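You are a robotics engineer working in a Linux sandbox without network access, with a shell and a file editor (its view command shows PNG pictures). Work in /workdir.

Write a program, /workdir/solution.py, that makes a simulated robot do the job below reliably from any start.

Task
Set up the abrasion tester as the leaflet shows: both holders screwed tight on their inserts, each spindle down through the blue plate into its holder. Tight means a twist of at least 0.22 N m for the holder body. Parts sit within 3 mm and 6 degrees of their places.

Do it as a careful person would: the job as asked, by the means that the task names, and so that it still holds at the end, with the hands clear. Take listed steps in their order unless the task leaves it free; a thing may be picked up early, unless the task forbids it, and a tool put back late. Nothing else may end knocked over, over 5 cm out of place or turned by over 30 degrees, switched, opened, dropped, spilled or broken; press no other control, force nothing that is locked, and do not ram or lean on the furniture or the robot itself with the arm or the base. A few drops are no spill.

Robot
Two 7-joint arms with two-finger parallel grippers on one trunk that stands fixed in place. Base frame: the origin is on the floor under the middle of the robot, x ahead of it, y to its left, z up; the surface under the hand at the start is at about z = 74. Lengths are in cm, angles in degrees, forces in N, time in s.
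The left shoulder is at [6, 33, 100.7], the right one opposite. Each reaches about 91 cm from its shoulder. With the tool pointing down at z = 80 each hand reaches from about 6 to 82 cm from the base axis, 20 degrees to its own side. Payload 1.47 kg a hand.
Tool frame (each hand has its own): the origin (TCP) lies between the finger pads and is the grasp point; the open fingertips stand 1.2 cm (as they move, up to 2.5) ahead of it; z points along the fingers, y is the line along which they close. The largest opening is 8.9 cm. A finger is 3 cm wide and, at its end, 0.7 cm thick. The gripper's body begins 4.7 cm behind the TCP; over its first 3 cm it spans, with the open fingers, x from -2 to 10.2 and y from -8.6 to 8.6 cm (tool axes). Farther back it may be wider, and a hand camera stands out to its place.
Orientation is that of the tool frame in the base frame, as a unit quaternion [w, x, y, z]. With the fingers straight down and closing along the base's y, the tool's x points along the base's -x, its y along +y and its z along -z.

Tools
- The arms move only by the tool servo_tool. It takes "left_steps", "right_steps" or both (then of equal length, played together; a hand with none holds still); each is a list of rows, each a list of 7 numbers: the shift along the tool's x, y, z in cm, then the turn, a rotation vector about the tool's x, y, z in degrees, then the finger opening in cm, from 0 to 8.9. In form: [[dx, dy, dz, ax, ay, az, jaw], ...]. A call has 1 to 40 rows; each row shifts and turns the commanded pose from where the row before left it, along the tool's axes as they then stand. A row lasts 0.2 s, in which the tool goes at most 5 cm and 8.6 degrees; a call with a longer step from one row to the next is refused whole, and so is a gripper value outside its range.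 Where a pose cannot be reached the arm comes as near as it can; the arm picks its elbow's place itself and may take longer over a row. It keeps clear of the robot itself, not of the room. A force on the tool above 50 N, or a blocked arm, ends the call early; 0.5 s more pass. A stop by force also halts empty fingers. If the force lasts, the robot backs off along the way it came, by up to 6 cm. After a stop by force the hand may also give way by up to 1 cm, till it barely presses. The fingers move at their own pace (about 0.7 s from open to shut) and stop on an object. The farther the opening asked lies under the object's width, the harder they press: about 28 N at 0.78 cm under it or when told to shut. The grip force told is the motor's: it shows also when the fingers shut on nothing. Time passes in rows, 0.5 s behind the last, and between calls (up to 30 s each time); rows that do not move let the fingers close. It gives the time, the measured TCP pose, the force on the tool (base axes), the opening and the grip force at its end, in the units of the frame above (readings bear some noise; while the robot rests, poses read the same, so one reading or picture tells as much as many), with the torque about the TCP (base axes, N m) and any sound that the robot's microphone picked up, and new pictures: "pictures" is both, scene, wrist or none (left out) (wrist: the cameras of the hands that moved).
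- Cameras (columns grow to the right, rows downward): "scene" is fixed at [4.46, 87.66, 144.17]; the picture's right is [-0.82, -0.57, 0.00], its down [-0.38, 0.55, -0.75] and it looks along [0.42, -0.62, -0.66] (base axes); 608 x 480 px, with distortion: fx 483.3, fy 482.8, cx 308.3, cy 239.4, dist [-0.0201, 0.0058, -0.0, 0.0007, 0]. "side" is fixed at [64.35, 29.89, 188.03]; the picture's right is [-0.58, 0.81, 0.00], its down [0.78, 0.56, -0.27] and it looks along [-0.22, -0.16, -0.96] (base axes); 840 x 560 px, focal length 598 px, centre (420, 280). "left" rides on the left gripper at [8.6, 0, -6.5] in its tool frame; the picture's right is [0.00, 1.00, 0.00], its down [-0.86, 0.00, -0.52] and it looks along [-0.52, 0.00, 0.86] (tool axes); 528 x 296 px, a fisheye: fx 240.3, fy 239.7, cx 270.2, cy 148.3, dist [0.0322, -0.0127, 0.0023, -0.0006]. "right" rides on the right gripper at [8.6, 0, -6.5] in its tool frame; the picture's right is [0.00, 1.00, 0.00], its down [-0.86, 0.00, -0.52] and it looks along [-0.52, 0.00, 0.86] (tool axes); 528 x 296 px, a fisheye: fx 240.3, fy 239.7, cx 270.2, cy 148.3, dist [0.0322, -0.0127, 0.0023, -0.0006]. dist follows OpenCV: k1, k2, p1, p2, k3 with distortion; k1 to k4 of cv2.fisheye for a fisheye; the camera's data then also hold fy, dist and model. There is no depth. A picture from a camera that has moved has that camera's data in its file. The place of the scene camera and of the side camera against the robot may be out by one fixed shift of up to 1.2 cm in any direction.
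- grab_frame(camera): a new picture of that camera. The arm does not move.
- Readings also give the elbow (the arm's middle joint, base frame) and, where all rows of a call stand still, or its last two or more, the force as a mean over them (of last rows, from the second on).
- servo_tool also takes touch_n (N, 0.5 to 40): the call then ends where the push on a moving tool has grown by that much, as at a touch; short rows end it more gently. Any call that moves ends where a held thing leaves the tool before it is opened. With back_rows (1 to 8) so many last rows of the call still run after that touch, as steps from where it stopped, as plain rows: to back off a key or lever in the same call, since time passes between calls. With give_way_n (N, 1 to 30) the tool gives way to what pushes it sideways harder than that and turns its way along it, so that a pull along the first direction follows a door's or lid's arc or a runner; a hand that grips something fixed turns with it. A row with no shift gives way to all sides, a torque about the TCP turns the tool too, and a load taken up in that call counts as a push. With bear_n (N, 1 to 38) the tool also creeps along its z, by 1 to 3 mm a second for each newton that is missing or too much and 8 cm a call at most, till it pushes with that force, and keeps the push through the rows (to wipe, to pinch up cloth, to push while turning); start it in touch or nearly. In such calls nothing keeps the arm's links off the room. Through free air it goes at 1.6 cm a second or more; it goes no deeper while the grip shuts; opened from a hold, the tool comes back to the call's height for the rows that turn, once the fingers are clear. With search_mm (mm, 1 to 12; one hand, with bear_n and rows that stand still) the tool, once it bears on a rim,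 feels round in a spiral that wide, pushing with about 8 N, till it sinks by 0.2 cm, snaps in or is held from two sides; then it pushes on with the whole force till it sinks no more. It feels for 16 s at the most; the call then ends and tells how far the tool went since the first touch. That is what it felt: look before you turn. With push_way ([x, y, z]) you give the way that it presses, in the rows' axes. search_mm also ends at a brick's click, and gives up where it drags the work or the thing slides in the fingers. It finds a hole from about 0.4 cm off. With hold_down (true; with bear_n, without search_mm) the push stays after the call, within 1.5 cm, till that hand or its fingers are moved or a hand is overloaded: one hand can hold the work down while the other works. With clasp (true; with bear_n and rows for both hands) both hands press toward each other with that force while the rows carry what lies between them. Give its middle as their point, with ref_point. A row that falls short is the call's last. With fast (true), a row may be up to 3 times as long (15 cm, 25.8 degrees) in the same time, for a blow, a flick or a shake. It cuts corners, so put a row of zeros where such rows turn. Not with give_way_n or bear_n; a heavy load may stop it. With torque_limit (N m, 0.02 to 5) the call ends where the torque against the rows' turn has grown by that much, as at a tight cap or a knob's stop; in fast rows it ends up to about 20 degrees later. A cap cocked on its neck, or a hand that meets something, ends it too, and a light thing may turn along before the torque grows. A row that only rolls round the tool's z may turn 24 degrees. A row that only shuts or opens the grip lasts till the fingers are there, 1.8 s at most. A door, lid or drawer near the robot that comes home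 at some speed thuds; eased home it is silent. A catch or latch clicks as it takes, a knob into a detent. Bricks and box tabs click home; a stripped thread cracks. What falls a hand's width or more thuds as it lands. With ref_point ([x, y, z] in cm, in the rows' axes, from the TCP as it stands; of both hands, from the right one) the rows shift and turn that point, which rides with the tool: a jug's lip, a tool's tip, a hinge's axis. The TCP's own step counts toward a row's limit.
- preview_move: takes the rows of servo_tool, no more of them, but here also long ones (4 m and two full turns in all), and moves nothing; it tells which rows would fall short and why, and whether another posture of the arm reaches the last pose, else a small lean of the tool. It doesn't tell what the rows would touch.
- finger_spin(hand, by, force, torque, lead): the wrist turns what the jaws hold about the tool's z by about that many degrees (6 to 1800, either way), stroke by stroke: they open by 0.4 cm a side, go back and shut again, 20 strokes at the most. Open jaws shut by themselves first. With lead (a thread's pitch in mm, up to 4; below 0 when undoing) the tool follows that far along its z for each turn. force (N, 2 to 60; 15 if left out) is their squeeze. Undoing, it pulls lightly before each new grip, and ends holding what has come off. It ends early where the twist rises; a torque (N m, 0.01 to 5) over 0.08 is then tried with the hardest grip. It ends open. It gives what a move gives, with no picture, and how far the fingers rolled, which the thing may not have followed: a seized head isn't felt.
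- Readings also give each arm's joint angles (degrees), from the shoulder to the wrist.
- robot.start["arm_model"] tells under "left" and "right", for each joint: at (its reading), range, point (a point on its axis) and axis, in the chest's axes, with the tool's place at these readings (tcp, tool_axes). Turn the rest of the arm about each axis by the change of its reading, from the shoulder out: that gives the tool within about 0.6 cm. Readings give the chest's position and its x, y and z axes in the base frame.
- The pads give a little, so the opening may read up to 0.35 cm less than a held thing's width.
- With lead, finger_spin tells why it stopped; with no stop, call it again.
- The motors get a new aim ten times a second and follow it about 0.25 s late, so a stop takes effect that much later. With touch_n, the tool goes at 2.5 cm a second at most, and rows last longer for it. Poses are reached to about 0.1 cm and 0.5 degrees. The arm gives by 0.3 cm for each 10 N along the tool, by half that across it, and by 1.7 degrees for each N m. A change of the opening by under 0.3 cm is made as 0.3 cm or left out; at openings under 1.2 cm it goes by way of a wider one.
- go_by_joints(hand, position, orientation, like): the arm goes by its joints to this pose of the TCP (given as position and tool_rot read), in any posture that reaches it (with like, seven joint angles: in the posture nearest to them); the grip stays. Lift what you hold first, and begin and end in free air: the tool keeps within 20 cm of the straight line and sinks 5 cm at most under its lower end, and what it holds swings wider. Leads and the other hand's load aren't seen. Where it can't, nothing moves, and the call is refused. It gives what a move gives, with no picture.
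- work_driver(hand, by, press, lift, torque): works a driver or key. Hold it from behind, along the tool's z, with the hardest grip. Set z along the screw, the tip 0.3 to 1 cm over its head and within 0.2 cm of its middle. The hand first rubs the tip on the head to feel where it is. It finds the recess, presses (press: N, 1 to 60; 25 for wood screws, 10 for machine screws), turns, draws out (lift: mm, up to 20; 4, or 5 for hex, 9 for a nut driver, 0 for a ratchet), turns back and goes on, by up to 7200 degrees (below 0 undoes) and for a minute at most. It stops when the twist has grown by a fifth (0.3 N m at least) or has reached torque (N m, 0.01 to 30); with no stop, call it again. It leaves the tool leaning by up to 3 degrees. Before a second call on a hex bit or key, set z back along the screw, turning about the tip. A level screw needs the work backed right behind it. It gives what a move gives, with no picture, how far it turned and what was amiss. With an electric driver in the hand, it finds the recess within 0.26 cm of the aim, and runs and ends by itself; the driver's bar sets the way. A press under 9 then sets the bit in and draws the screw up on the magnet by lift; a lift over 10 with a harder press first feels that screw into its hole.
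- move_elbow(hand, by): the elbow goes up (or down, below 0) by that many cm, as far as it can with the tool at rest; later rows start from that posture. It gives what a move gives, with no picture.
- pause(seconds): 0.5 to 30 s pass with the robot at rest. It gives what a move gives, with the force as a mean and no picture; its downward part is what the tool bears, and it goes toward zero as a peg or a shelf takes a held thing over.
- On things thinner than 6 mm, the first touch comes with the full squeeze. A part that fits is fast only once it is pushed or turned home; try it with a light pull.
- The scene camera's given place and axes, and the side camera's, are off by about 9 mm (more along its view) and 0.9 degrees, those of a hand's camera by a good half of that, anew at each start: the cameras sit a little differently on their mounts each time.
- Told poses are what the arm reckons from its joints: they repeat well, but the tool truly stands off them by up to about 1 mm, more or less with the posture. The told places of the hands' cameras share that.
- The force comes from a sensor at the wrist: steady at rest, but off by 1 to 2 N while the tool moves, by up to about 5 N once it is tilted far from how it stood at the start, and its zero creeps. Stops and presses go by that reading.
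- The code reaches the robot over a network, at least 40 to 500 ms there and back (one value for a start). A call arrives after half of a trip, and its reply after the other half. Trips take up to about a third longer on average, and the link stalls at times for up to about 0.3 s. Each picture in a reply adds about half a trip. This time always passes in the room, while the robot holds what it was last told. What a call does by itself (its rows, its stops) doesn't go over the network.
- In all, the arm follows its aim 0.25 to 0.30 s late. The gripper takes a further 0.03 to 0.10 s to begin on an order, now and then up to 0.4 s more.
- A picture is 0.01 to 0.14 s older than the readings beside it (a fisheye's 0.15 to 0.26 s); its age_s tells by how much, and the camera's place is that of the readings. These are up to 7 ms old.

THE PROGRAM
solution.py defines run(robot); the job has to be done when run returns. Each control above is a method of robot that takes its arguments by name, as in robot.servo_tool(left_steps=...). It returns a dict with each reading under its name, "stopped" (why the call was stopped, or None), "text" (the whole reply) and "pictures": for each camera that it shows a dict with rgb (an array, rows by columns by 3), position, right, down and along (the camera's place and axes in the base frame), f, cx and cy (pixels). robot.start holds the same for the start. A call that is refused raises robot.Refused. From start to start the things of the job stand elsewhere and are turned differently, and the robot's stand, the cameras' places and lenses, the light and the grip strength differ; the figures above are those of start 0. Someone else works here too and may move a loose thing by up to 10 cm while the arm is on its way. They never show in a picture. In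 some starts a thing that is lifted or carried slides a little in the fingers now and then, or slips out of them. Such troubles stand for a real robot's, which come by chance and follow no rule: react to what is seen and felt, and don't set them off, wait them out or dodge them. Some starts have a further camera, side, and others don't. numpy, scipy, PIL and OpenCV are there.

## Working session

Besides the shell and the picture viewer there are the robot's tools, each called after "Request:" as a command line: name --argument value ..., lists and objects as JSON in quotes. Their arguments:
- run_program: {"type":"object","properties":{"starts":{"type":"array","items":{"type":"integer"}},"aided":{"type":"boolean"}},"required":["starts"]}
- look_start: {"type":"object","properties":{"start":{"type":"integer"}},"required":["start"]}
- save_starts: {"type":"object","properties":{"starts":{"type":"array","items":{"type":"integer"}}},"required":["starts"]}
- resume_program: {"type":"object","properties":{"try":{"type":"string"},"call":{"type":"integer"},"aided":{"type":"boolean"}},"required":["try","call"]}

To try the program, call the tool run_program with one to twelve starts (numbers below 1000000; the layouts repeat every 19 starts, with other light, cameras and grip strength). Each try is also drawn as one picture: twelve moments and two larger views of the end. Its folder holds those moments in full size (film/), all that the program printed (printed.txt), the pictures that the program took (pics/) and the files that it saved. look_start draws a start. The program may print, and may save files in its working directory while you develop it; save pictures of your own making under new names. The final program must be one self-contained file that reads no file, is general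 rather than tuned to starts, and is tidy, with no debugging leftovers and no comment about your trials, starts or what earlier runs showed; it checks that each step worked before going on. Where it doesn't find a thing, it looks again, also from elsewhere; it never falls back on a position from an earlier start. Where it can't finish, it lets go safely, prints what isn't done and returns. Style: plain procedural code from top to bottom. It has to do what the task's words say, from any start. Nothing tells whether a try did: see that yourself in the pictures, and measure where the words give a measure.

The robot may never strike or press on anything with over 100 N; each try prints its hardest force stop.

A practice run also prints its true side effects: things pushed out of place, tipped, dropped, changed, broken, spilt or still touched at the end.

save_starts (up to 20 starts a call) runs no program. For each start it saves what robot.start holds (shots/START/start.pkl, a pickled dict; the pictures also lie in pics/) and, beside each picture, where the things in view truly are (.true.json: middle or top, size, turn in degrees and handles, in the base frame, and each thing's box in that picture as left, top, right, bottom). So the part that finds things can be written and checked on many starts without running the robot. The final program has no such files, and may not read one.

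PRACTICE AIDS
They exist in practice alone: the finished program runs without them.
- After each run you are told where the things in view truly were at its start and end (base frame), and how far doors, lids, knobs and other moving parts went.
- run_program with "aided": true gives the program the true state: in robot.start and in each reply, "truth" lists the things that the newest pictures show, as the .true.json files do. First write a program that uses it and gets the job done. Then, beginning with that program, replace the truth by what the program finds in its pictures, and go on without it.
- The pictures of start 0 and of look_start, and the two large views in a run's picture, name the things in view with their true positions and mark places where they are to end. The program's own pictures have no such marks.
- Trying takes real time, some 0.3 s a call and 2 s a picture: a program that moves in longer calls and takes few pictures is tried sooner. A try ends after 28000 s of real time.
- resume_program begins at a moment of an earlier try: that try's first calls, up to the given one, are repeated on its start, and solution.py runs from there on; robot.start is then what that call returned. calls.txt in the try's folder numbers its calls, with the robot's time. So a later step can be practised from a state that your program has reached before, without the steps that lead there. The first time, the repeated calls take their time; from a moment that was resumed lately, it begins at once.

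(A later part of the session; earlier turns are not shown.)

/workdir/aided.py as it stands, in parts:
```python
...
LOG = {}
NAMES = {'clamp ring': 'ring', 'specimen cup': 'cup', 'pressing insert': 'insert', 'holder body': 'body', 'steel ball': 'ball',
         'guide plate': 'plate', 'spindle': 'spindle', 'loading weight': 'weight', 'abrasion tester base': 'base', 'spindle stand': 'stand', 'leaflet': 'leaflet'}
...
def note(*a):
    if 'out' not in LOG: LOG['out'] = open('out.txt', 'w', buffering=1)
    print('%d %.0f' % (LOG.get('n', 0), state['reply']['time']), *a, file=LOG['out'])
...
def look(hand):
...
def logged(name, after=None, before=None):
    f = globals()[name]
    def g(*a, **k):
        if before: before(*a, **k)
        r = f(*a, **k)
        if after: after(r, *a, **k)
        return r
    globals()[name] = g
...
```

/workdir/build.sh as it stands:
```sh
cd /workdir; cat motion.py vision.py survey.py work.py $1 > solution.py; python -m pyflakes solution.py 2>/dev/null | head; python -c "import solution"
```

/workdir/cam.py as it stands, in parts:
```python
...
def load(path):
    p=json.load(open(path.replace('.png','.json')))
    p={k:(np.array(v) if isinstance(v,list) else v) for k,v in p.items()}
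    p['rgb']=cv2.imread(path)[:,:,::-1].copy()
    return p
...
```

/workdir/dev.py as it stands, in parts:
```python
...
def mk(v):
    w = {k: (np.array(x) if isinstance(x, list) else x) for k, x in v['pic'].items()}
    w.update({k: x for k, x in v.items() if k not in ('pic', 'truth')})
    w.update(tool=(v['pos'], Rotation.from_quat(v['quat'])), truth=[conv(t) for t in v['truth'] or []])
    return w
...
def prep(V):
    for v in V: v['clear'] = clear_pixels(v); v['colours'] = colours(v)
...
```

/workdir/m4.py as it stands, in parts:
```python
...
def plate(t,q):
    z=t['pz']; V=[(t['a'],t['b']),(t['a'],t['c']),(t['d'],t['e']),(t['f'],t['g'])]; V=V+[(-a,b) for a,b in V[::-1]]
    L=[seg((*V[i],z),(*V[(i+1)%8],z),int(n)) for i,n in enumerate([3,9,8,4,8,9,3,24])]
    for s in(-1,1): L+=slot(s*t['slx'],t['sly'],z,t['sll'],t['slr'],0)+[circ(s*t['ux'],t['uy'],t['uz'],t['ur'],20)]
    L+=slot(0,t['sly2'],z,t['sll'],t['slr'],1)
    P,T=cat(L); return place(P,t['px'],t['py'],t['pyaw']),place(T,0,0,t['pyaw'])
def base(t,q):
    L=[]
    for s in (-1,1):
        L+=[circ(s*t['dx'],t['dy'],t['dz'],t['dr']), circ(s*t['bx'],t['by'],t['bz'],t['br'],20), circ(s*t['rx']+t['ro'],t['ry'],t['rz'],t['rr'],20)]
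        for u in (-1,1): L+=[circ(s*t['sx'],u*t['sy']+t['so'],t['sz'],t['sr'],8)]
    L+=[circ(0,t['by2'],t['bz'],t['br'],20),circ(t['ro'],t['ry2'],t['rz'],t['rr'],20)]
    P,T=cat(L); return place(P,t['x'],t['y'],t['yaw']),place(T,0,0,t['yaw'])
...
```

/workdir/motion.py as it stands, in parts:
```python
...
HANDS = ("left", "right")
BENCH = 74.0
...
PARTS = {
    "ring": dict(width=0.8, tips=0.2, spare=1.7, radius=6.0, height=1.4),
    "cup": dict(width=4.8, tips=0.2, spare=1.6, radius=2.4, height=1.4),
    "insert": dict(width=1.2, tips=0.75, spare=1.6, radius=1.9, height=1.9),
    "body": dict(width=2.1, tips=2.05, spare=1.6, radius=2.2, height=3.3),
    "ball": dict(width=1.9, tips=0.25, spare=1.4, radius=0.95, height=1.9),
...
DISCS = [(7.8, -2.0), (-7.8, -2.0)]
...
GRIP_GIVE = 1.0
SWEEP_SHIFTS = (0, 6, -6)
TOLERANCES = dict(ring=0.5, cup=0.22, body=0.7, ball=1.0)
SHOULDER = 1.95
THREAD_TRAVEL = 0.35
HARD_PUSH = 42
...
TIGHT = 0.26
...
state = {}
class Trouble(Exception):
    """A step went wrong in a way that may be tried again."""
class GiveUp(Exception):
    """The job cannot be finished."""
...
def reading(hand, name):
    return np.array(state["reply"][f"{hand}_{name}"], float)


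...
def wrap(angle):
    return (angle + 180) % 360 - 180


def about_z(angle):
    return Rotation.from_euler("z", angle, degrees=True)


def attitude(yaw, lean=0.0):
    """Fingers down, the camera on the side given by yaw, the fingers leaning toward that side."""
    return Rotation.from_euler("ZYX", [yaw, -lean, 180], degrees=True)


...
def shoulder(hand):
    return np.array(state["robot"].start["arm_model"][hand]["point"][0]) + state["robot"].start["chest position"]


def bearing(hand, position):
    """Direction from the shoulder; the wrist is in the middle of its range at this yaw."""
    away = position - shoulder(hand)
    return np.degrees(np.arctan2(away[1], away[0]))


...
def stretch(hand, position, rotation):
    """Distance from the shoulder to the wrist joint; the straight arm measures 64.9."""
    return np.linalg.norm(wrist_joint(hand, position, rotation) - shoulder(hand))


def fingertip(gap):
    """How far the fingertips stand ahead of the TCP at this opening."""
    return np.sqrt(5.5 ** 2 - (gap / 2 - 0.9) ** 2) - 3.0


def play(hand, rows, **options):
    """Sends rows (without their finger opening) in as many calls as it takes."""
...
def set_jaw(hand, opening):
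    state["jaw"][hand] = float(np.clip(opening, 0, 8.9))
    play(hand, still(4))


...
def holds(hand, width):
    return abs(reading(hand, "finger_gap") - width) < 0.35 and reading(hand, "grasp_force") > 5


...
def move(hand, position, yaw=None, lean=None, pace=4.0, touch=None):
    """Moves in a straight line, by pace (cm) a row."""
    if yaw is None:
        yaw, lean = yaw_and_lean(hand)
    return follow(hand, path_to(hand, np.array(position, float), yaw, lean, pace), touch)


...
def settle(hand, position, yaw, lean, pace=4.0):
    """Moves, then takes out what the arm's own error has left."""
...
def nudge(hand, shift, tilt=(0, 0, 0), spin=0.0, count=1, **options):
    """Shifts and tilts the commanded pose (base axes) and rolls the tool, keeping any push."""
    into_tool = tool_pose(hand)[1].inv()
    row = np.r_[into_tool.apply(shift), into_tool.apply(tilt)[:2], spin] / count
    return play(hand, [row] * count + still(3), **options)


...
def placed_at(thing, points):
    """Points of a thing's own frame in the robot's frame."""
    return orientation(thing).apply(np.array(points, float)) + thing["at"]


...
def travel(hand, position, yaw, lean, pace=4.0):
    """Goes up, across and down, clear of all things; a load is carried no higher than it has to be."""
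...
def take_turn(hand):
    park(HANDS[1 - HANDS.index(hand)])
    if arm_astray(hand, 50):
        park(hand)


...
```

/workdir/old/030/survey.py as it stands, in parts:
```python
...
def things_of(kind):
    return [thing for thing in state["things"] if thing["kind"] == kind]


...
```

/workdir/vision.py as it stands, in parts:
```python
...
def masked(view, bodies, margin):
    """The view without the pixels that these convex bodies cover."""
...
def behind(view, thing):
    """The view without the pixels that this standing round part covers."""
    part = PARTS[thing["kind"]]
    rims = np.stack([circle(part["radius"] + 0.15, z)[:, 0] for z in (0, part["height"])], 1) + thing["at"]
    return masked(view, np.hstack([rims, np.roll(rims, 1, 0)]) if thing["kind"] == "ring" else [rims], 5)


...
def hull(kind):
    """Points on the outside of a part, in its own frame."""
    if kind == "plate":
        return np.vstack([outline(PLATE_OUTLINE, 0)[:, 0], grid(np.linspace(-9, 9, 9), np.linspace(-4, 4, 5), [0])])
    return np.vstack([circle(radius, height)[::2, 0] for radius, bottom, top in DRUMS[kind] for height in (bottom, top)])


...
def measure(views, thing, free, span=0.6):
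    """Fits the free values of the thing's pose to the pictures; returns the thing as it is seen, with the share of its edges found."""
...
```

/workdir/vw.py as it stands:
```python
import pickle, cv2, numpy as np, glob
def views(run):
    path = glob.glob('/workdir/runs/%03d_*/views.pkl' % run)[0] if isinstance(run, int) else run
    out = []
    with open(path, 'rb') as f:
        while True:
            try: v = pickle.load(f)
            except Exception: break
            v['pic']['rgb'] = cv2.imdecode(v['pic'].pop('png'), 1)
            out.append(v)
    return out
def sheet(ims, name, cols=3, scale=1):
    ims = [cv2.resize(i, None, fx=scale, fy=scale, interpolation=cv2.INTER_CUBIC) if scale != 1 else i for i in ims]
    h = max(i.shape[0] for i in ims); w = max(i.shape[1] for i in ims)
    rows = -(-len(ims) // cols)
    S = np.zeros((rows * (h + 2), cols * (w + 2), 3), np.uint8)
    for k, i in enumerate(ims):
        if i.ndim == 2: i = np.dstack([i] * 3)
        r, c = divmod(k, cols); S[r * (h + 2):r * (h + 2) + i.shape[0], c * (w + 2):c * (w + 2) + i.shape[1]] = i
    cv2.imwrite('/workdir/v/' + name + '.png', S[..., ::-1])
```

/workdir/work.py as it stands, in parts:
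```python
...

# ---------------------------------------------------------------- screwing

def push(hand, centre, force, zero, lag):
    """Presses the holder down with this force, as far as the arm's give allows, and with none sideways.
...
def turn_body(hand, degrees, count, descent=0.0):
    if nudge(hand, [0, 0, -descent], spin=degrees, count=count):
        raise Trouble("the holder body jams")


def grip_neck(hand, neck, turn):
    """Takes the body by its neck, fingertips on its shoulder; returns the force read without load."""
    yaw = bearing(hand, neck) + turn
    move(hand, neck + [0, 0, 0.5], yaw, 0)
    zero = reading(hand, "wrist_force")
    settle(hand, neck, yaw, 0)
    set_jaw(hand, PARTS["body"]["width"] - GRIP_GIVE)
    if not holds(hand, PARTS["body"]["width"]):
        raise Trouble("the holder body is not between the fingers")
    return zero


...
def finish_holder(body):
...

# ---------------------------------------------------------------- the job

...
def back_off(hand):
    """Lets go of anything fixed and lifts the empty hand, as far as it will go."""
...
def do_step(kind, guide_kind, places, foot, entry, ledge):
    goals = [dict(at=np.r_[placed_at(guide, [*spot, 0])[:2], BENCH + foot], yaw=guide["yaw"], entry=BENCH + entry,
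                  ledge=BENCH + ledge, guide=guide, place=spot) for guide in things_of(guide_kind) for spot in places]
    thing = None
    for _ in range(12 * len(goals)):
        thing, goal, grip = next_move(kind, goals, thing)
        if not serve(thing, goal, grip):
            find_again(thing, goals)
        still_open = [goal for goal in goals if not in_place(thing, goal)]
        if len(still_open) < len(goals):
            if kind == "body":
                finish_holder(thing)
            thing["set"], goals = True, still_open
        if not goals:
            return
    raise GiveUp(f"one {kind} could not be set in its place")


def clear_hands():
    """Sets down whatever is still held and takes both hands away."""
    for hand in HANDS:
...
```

```bash
cd /workdir && sed -n '/^44[2-9] /p;/^45[0-7] /p' runs/042_start100/log.txt | cut -c1-230; grep -E "tight|plan body" runs/042_start100/out.txt | cut -c1-150; grep -h "tight" runs/042_*/out.txt | awk '{print $4}' | sort | uniq -c; sed -n '/^34[2-9] /p' runs/042_start99/log.txt | cut -c1-230
```

```text
442 995 l nudge<run_down<screw_tight<finish_holder 4 [-0.17 -0.23 -0.67  0.    0.    0.  ] jaw 1.1 -> [51.76 20.33 84.03] [-150.1    0.1] F [-0.5 -0.9  0.6] T [-0.01 -0.02 -0.01] gap 2.2 [-57  48  82 122 -55  64 -97] 
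443 997 l set_jaw<release_neck<run_down<screw_tight 4 [0. 0. 0. 0. 0. 0.] jaw 3.6 -> [51.76 20.34 84.03] [-150.1    0.1] F [ 0.1 -0.1  0. ] T [0.03 0.01 0.01] gap 3.52 [-57  48  82 122 -55  64 -97] 
444 999 l nudge<release_neck<run_down<screw_tight 4 [ 0.   0.  -0.5  0.   0.   0. ] jaw 3.6 -> [51.71 20.34 84.54] [-150.1    0.1] F [ 0.2 -0.3  0.1] T [0.06 0.03 0.  ] gap 3.56 [-57  48  83 121 -54  64 -97] 
445 1005 l move<grip_neck<tighten 26 [  -0.     -0.04    0.04    0.21   -0.11 -184.69] jaw 3.6 -> [51.79 20.38 84.57] [34.4 -0.2] F [0.1 0.  0.1] T [0.01 0.01 0.  ] gap 3.52 [-39  19  56 125 -22  47  66] 
446 1007 l move<settle<grip_neck 2 [-0.02 -0.01  0.57 -0.18  0.18 -0.16] jaw 3.6 -> [51.76 20.36 83.94] [34.8  0. ] F [ 0.3 -0.3  0.1] T [0.06 0.03 0.01] gap 3.52 [-38  19  56 125 -22  45  66] 
447 1008 l move<settle<grip_neck 2 [ 0.02 -0.01 -0.06  0.36 -0.01  0.21] jaw 3.6 -> [51.74 20.33 84.05] [34.3 -0.1] F [ 0.2 -0.4  0.1] T [0.07 0.03 0.01] gap 3.52 [-38  20  56 125 -22  46  66] 
448 1010 l move<settle<grip_neck 2 [ 0.05 -0.03  0.05 -0.14  0.08 -0.3 ] jaw 3.6 -> [51.82 20.43 83.96] [34.8 -0. ] F [ 0.3 -0.3  0.2] T [0.05 0.03 0.01] gap 3.52 [-38  20  55 125 -22  46  66] 
449 1011 l move<settle<grip_neck 2 [-0.07  0.01 -0.04 -0.25  0.04  0.21] jaw 3.6 -> [51.72 20.37 83.95] [34.8  0. ] F [ 0.4 -0.4  0.3] T [0.08 0.07 0.01] gap 3.56 [-38  19  56 125 -22  45  66] 
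450 1013 l set_jaw<grip_neck<tighten 4 [0. 0. 0. 0. 0. 0.] jaw 1.1 -> [51.71 20.36 84.05] [34.3  0. ] F [-0.5 -1.2  0.1] T [ 0.12 -0.01  0.01] gap 2.2 [-39  19  56 125 -22  46  66] 
451 1015 l nudge<push<tighten 4 [-0.01  0.02  0.5   0.18 -0.    0.  ] jaw 1.1 -> [51.8  20.33 84.07] [34.3  0.2] F [-3.7  0.4 10.7] T [0.1  0.11 0.01] gap 2.2 [-38  19  56 125 -22  46  66] 
452 1016 l nudge<push<tighten 4 [-0.07 -0.09  0.5   0.14 -0.08  0.  ] jaw 1.1 -> [51.88 20.29 84.01] [34.3  0.4] F [-5.2  1.  20. ] T [0.08 0.08 0.02] gap 2.2 [-38  20  55 125 -23  46  66] 
453 1018 l nudge<push<tighten 4 [-0.16 -0.18  0.5  -0.   -0.18  0.  ] jaw 1.1 -> [51.9  20.29 83.99] [34.2  0.6] F [-4.5  0.6 29. ] T [0.11 0.22 0.01] gap 2.2 [-38  19  55 125 -23  46  66] 
454 1020 l nudge<push<tighten 4 [-0.19 -0.22  0.5   0.03 -0.29  0.  ] jaw 1.1 -> [51.91 20.29 83.98] [34.5  0.4] F [-1.5  0.7 37. ] T [0.14 0.4  0.03] gap 2.2 [-38  19  55 125 -23  45  66] 
455 1021 l nudge<push<tighten 4 [-0.1  -0.15  0.23  0.12 -0.2   0.  ] jaw 1.1 -> [51.9  20.46 84.01] [34.4  0.2] F [0.  0.5 1. ] T [ 0.08  0.17 -0.01] gap 2.2 [-38  19  55 125 -22  46  66] stopped in row 3 (left hand): the force o
456 1023 l set_jaw<back_off<finish_holder<do_step 4 [0. 0. 0. 0. 0. 0.] jaw 3.4 -> [51.93 20.32 83.95] [34.4  0.2] F [ 0.2 -0.3  0. ] T [0.04 0.05 0.01] gap 3.37 [-37  19  55 125 -22  46  66] 
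457 1025 l move<rise<back_off 4 [ 0.02  0.01 -5.    0.18 -0.    0.  ] jaw 3.4 -> [51.95 20.3  88.98] [34.4  0.3] F [-0.1 -0.4  0.2] T [ 0.07 -0.01  0.  ] gap 3.37 [-42  12  59 122 -14  52  60] 
196 437 plan body [ 39.5 -32.5  74. ] slant 0 [52.6  4.8 79.9] right lean 0/0 pad [0.  0.  2.5] yaws 0 40 cost 0.4
311 705   tight True 0.06204583504008099
342 762 plan body [ 48.5 -30.5  74. ] slant 0 [51.7 20.5 79.9] right lean 12/12 pad [-0.5  0.   2.5] yaws 0 50 cost 2.3
543 1231   tight True 0.10204583504007303
     24 True
342 667 r move<rise<place 5 [ 0.51 -0.   -1.41 -0.13 -0.   -0.05] jaw 8.0 -> [50.83 29.44 88.9 ] [50.  19.7] F [ 0.1  0.6 -0.5] T [-0.07 -0.03 -0.02] gap 7.95 [ 44  55  20  57 -22  52  14] 
344 670 r travel<park<take_turn 34 [-14.4   80.38 -20.82 -17.35 -19.72  99.29] jaw 8.0 -> [ 50.68  29.31 101.78] [49.9 20.1] F [ 0.   0.5 -0.3] T [-0.06 -0.04 -0.01] gap 7.95 [ 52  64  18  17 -19  80   8] 
345 675 r nudge<travel<park<take_turn 8 [-8.02  5.19 -2.96  0.    0.    0.  ] jaw 8.0 -> [ 49.14  19.39 101.74] [50.1 20.1] F [ 0.1  0.6 -0.3] T [-0.07 -0.02 -0.01] gap 7.95 [ 27  28  31  82 -18  54  11] 
346 681 r travel<park<take_turn 26 [-17.43  71.53  -8.18 -17.76 -20.13  99.36] jaw 8.0 -> [ 29.85 -62.92 102.89] [-51.4  -0.3] F [ 0.1  0.4 -0.4] T [-0.07  0.   -0.01] gap 7.95 [-23 -21 -25 125  -9  74   8] 
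347 682 r park<take_turn<screw_tight<finish_holder<do_step 1 [0 0 0 0 0 0] jaw 0.0 -> [ 30.   -63.   102.66] [-51.5  -0. ] F [-0.3  0.4 -0.3] T [-0.06 -0.04 -0.01] gap 7.95 [-58 -18   5 126   2  73  -2] 
348 686 l travel<look_at_holder<screw_tight 14 [-9.76 38.38 11.79  0.04 -0.1  10.86] jaw 8.0 -> [51.05 29.39 91.01] [40.2  0.1] F [0.5 0.2 0.6] T [-0.03  0.08 -0.01] gap 8.01 [-21   0  26 126   0  53  45] 
349 687 l travel<look_at_holder<screw_tight<finish_holder<do_step 1 [0 0 0 0 0 0] jaw 0.0 -> [51.04 29.4  91.02] [40.2  0.1] F [0.7 0.4 0.7] T [-0.07  0.1   0.  ] gap 8.01 [-21   0  26 126   0  53  45] 
```

```bash
cd /workdir && cat > z10.py <<'E'
from dev import *
exec(open('survey.py').read()+open('work.py').read())
np.set_printoptions(precision=2,suppress=True,linewidth=200)
for f in sorted(glob.glob('runs/042_*/views.pkl')):
    with open(f,'rb') as h:
        while True:
            try: v=pickle.load(h)
            except Exception: break
    v['pic']['rgb']=cv2.imdecode(v['pic'].pop('png'),1)
    state.update(v['state']); w=mk(v); prep([w]); base=things_of('base')[0]
    wt=[t for t in things_of('weight') if not t.get('set')][0]; pl=things_of('plate')[0]
    s=measure([behind(w,wt)],base,[0,1],.3)
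    m=masked(w,[placed_at(pl,hull('plate'))],9)
    s2=measure([behind(m,wt)],base,[0,1],.3)
    body=min(things_of('body'),key=lambda b:np.linalg.norm(b['at']-wt['at']))
    seen=measure([w],wt,[0,1],.9)
    tr=min([t for t in w['truth'] if t['kind']=='weight'],key=lambda t:np.linalg.norm(t['at']-wt['at']))
    tb=[t for t in w['truth'] if t['kind']=='base'][0]; tb.pop('tilt')
    disc=min([placed_at(tb,[*d,0]) for d in DISCS],key=lambda d:np.linalg.norm(d-wt['at']))
    d0=min([placed_at(base,[*d,0]) for d in DISCS],key=lambda d:np.linalg.norm(d-wt['at']))
    print(f[9:17],(s['at']-base['at'])[:2],'%.2f'%s['share'],(s2['at']-base['at'])[:2],'%.2f'%s2['share'],'w-body',(seen['at']-body['at'])[:2],'w-disc',(seen['at']-d0)[:2],'true',(tr['at']-disc)[:2],'dyaw %.2f'%wrap(base['yaw']-tb['yaw']))
E
python z10.py
```

```text
start100 [-0.04 -0.04] 0.35 [-0.03 -0.03] 0.93 w-body [-0.02 -0.1 ] w-disc [ 0.01 -0.13] true [ 0.01 -0.08] dyaw 0.26
start101 [-0.1   0.05] 0.13 [-0.06  0.03] 0.52 w-body [0.07 0.28] w-disc [0.1  0.22] true [0.11 0.24] dyaw -0.63
start102 [-0.03 -0.05] 0.49 [-0.02 -0.05] 0.94 w-body [ 0.   -0.24] w-disc [ 0.01 -0.18] true [ 0.06 -0.11] dyaw -0.37
start103 [ 0.08 -0.04] 0.17 [ 0.08 -0.01] 0.67 w-body [0.12 0.1 ] w-disc [0.23 0.23] true [0.  0.1] dyaw -0.16
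start104 [0.08 0.02] 0.25 [0.07 0.02] 0.88 w-body [0.07 0.24] w-disc [0.16 0.27] true [0.07 0.17] dyaw -0.24
start105 [ 0.1  -0.06] 0.19 [0.11 0.07] 0.50 w-body [ 0.2  -0.15] w-disc [ 0.15 -0.18] true [ 0.  -0.1] dyaw 0.13
start106 [ 0.02 -0.01] 0.19 [0.03 0.1 ] 0.65 w-body [0.02 0.14] w-disc [0.01 0.09] true [0.01 0.08] dyaw -0.14
start107 [ 0.06 -0.05] 0.30 [ 0.06 -0.04] 0.95 w-body [-0.04  0.15] w-disc [0.03 0.11] true [0.  0.1] dyaw -0.21
start96/ [0.05 0.02] 0.44 [0.04 0.02] 0.93 w-body [0.17 0.05] w-disc [0.18 0.03] true [0.24 0.06] dyaw 0.09
start97/ [0.03 0.08] 0.22 [0.02 0.09] 0.85 w-body [-0.06  0.15] w-disc [-0.05  0.23] true [-0.2  0.1] dyaw 0.71
start98/ [ 0.06 -0.02] 0.40 [ 0.04 -0.02] 0.96 w-body [ 0.08 -0.23] w-disc [ 0.12 -0.28] true [ 0.07 -0.23] dyaw 0.06
start99/ [ 0.03 -0.04] 0.29 [ 0.03 -0.06] 1.00 w-body [-0.   -0.04] w-disc [ 0.03 -0.06] true [ 0.  -0.1] dyaw -0.14
```

```bash
cd /workdir && python - <<'E'
s=open('work.py').read()
a=s.index('def grip_neck('); b=s.index('# ---------------------------------------------------------------- the job')
new='''def pinch(hand, kind, point, turn):
    """Grips a part that sits on the tester, with the TCP at that point; returns the force read without load."""
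    yaw, width = bearing(hand, point) + turn, PARTS[kind]["width"]
    state["jaw"][hand] = min(state["jaw"][hand], width + 2.4)
    move(hand, point + [0, 0, 0.5], yaw, 0)
    zero = reading(hand, "wrist_force")
    settle(hand, point, yaw, 0)
    set_jaw(hand, width - GRIP_GIVE)
    if not holds(hand, width):
        raise Trouble(f"the {kind} is not between the fingers")
    return zero


def release(hand, kind):
    set_jaw(hand, PARTS[kind]["width"] + 1.5)
    nudge(hand, [0, 0, 0.5])


def run_down(hand, neck, seated, strokes):
    """Turns the body down its thread; the push keeps the cup from turning along."""
    for _ in range(strokes):
        lag = np.zeros(3)
        push(hand, neck, 13, pinch(hand, "body", neck, 135), lag)
        turn_body(hand, 270, 18, descent=0.075)
        nudge(hand, -lag)
        release(hand, "body")
        neck[2] = max(neck[2] - 0.075, seated)


def tighten(hand, neck):
    """Turns the body under a hard push; tells whether it then stands the full twist, all the way down."""
    zero, lag = pinch(hand, "body", neck, 50), np.zeros(3)
    twist_zero = reading(hand, "torque")[2]
    for _ in range(2):
        push(hand, neck, HARD_PUSH, zero, lag)
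        turn_body(hand, 30, 10)
    push(hand, neck, HARD_PUSH, zero, lag)
    is_down = reading(hand, "position")[2] < neck[2] + 0.25
    turn_body(hand, -0.6, 1)
    twist = reading(hand, "torque")[2] - twist_zero
    stopped = nudge(hand, [0, 0, 0], spin=30, count=20, torque_limit=float(TIGHT - twist))
    if not stopped:
        push(hand, neck, 2, zero, lag)
    release(hand, "body")
    return is_down and "torque" in (stopped or "")


def look_down_on(hand, thing):
    """Looks from two sides; returns the middle of the disc under a part, and the part as it is seen."""
    views, base = [], things_of("base")[0]
    state["jaw"][hand] = 8.0
    for turn in (-90, 90):
        travel(hand, thing["at"] + [0, 0, 9], bearing(hand, thing["at"]) + turn, 0)
        views.append(look(hand))
    covers = [placed_at(plate, hull("plate")) for plate in things_of("plate") if plate.get("set")]
    seen = measure([masked(behind(view, thing), covers, 9) for view in views], base, [0, 1], span=0.3)
    discs = [placed_at(seen if seen["share"] > 0.55 else base, [x, y, 0]) for x, y in DISCS]
    return min(discs, key=lambda disc: np.linalg.norm(disc - thing["at"]))[:2], measure(views, thing, [0, 1], span=0.9)


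def screw_tight(hand, body):
    """Screws the body onto its cup, holding it by the neck with the fingertips on its shoulder."""
    neck = np.r_[look_down_on(hand, body)[0], body["at"][2] + SHOULDER + fingertip(PARTS["body"]["width"])]
    seated = neck[2] - THREAD_TRAVEL
    for strokes in (5, 0, 2, 4):
        run_down(hand, neck, seated, strokes)
        if tighten(hand, neck):
            body["at"] = np.r_[neck[:2], body["at"][2] - THREAD_TRAVEL]
            return
    raise Trouble("the holder body does not get tight")


def centre_on_disc(hand, thing):
    """Pinches a part from two sides until it is seen over its disc's middle; tells whether it was there at once."""
    kind = thing["kind"]
    height = thing["at"][2] + PARTS[kind]["tips"] + fingertip(PARTS[kind]["width"])
    for attempt in range(5):
        disc, seen = look_down_on(hand, thing)
        x, y = seen["at"][:2] - disc
        if seen["share"] > 0.5 and np.hypot(x, y) < 0.14 + 0.03 * attempt:
            return attempt == 0
        turn = (np.degrees(np.arctan2(y, x)) - bearing(hand, thing["at"])) % 180 - 90
        for way in (turn, turn - np.copysign(90, turn)):
            pinch(hand, kind, np.r_[disc, height], way)
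            release(hand, kind)
    raise Trouble(f"a {kind} does not stay over the middle of its disc")


def with_best_hand(work, thing):
    """Does this work on a part that sits on the tester; after a trouble the other hand tries, if it reaches."""
    reaches = {hand: stretch(hand, np.r_[thing["at"][:2], BENCH + 18], attitude(0)) for hand in HANDS}
    hands = sorted(HANDS, key=lambda hand: abs(reaches[hand] - 44))
    for hand in hands * 2 if max(reaches.values()) < 58 else hands[:1] * 4:
        try:
            take_turn(hand)
            return work(hand, thing)
        except Trouble as trouble:
            reason = trouble
            back_off(hand)
    raise GiveUp(reason)


def centre_both(kind):
    """Centres the holders or the weights; touching one may tip the other within its play."""
    for _ in range(3):
        if all([with_best_hand(centre_on_disc, thing) for thing in things_of(kind)]):
            return


'''
s=s[:a]+new+s[b:]
s=s.replace('''                finish_holder(thing)
''','''                with_best_hand(screw_tight, thing)
''').replace('''        if not goals:
            return
    raise GiveUp(f"one {kind} could not be set in its place")
''','''        if not goals:
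            break
    else:
        raise GiveUp(f"one {kind} could not be set in its place")
    if kind in ("body", "weight"):
        centre_both(kind)
''').replace('- screwing\n','- screwing and centring\n')
open('work.py','w').write(s)
s=open('motion.py').read()
s=s.replace('body=0.7, ball=1.0)','body=0.7, ball=1.0, weight=0.6)')
open('motion.py','w').write(s)
s=open('aided.py').read()
s+='''logged('look_down_on', lambda r, h, t: note('  down on', t['kind'], h, 'disc', r[0] - t['at'][:2], 'off', r[1]['at'][:2] - r[0], 'sh %.2f' % r[1]['share'], true_off(t)))
def true_off(t):
    T = LOG.get('T') or []; b = [x for x in T if NAMES[x['name']] == 'base']; c = [x for x in T if NAMES[x['name']] == dict(body='cup').get(t['kind'], t['kind'])]
    if not b or not c: return ''
    c = min(c, key=lambda x: np.linalg.norm(x['centre'] - t['at']))
    return 'true %s tilt %s' % (min([(np.subtract(c['centre'], b[0]['centre']) - about_z(b[0]['yaw']).apply([*d, 0]))[:2] for d in DISCS], key=np.linalg.norm), c['tilt'])
'''
open('aided.py','w').write(s)
E
sh build.sh aided.py; grep -n "grip_neck\|release_neck\|finish_holder\|look_at_holder" solution.py
cat > mock.py <<'E'
# dry run of the centring code against logged pictures and an ideal arm
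import sys, pickle, glob, numpy as np
from vw import *
import solution as S
from scipy.spatial.transform import Rotation
V=views('runs/042_start96/views.pkl'); v=V[-1]
class Robot:
    Refused=ValueError
    start=pickle.load(open('shots/1/start.pkl','rb'))
    def __init__(s):
        s.r=dict(s.start); s.r.update(stopped=None,text='')
    def servo_tool(s,left_steps=None,right_steps=None,**k):
        h='left' if left_steps else 'right'; w,x,y,z=s.r[h+'_tool_rot']; R=Rotation.from_quat([x,y,z,w]); p=np.array(s.r[h+'_position'],float)
        for row in left_steps or right_steps:
            assert np.linalg.norm(row[:3])<5.01 and (np.linalg.norm(row[3:6])<8.6 or abs(row[5])<24), row
            p=p+R.apply(row[:3]); R=R*Rotation.from_rotvec(row[3:6],degrees=True)
        x,y,z,w=R.as_quat(); s.r=dict(s.r); s.r[h+'_tool_rot']=[w,x,y,z]; s.r[h+'_position']=p; s.r[h+'_finger_gap']=max(row[6],5.0); s.r[h+'_grasp_force']=20*(row[6]<5)
        j=list(s.r[h+'_joint angles']); j[2]=j[4]=0; s.r[h+'_joint angles']=j
        return s.r
    def move_elbow(s,**k): return s.r
    go_by_joints=move_elbow
    def grab_frame(s,camera): return dict(pictures={camera:dict(v['pic'])},truth=v['truth'])
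r=Robot(); S.state.update(v['state']); S.state.update(robot=r,reply=r.r)
for t in S.things_of('weight'): t['set']=True
try: S.centre_both('weight')
except S.GiveUp as e: print(e)
print(open('out.txt').read()[-1500:])
E
python mock.py 2>&1 | tail -20; rm -f out.txt log.txt views.pkl
```

```text
a weight does not stay over the middle of its disc
ht left disc [-0.07  0.06] off [ 0.07 -0.06] sh 0.00 true [0.24 0.06] tilt 1
134 0   down on weight left disc [-0.07  0.06] off [ 0.07 -0.06] sh 0.00 true [0.24 0.06] tilt 1
150 0   down on weight left disc [-0.07  0.06] off [ 0.07 -0.06] sh 0.00 true [0.24 0.06] tilt 1
162 0 TROUBLE a weight does not stay over the middle of its disc
167 0   down on weight left disc [-0.07  0.06] off [ 0.07 -0.06] sh 0.00 true [0.24 0.06] tilt 1
183 0   down on weight left disc [-0.07  0.06] off [ 0.07 -0.06] sh 0.00 true [0.24 0.06] tilt 1
199 0   down on weight left disc [-0.07  0.06] off [ 0.07 -0.06] sh 0.00 true [0.24 0.06] tilt 1
215 0   down on weight left disc [-0.07  0.06] off [ 0.07 -0.06] sh 0.00 true [0.24 0.06] tilt 1
231 0   down on weight left disc [-0.07  0.06] off [ 0.07 -0.06] sh 0.00 true [0.24 0.06] tilt 1
243 0 TROUBLE a weight does not stay over the middle of its disc
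248 0   down on weight left disc [-0.07  0.06] off [ 0.07 -0.06] sh 0.00 true [0.24 0.06] tilt 1
264 0   down on weight left disc [-0.07  0.06] off [ 0.07 -0.06] sh 0.00 true [0.24 0.06] tilt 1
280 0   down on weight left disc [-0.07  0.06] off [ 0.07 -0.06] sh 0.00 true [0.24 0.06] tilt 1
296 0   down on weight left disc [-0.07  0.06] off [ 0.07 -0.06] sh 0.00 true [0.24 0.06] tilt 1
312 0   down on weight left disc [-0.07  0.06] off [ 0.07 -0.06] sh 0.00 true [0.24 0.06] tilt 1
324 0 TROUBLE a weight does not stay over the middle of its disc
325 0 GIVEUP a weight does not stay over the middle of its disc
```

```bash
cd /workdir; ls; cat build.sh; wc -l motion.py vision.py survey.py work.py aided.py solution.py; ls runs | tail -5
```

```text
__pycache__
aided.py
ba.py
both.py
build.sh
cal.pkl
cal25.pkl
cam.py
dev.py
drill.py
drill2.py
ev.sh
exp1.py
exp2.py
fake.py
fit0.py
found0.pkl
found1.pkl
kin.py
lib0.py
m1.py
m2.py
m3.py
m4.py
m5.py
mock.py
mont.py
motion.py
o0.txt
o1.txt
old
pics
res0.pkl
res1.pkl
resume.py
runs
samples.pkl
samples.py
shots
snap.py
snaps.pkl
sol_aided_025.py
solution.py
st1.py
st_a.py
st_b.py
start0
survey.py
t1.py
t2.py
t3.py
t4.py
t5.py
t6.out
t6.py
t7.py
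t8.py
t9.py
th0.pkl
th8.pkl
th8_left0.pkl
th8_left1.pkl
th8_right0.pkl
th8_right1.pkl
truth.py
two.sh
u1.py
u2.py
u3.py
u4.py
u5.py
u6.py
u7.py
u8.py
v
vision.py
vw.py
w1.py
w2.py
w3.py
w4.py
work.py
x1.py
x2.py
x_left0.npy
x_right0.npy
y1.py
y2.py
y3.py
y4.py
y5.py
y6.py
y7.py
y8.py
z1.py
z10.py
z2.py
z3.py
z4.py
z5.py
z6.py
z7.py
z8.py
z9.py
cd /workdir; cat motion.py vision.py survey.py work.py $1 > solution.py; python -m pyflakes solution.py 2>/dev/null | head; python -c "import solution"
   560 motion.py
   544 vision.py
   172 survey.py
   378 work.py
    95 aided.py
  1749 solution.py
  3498 total
042_start107
042_start96
042_start97
042_start98
042_start99
```

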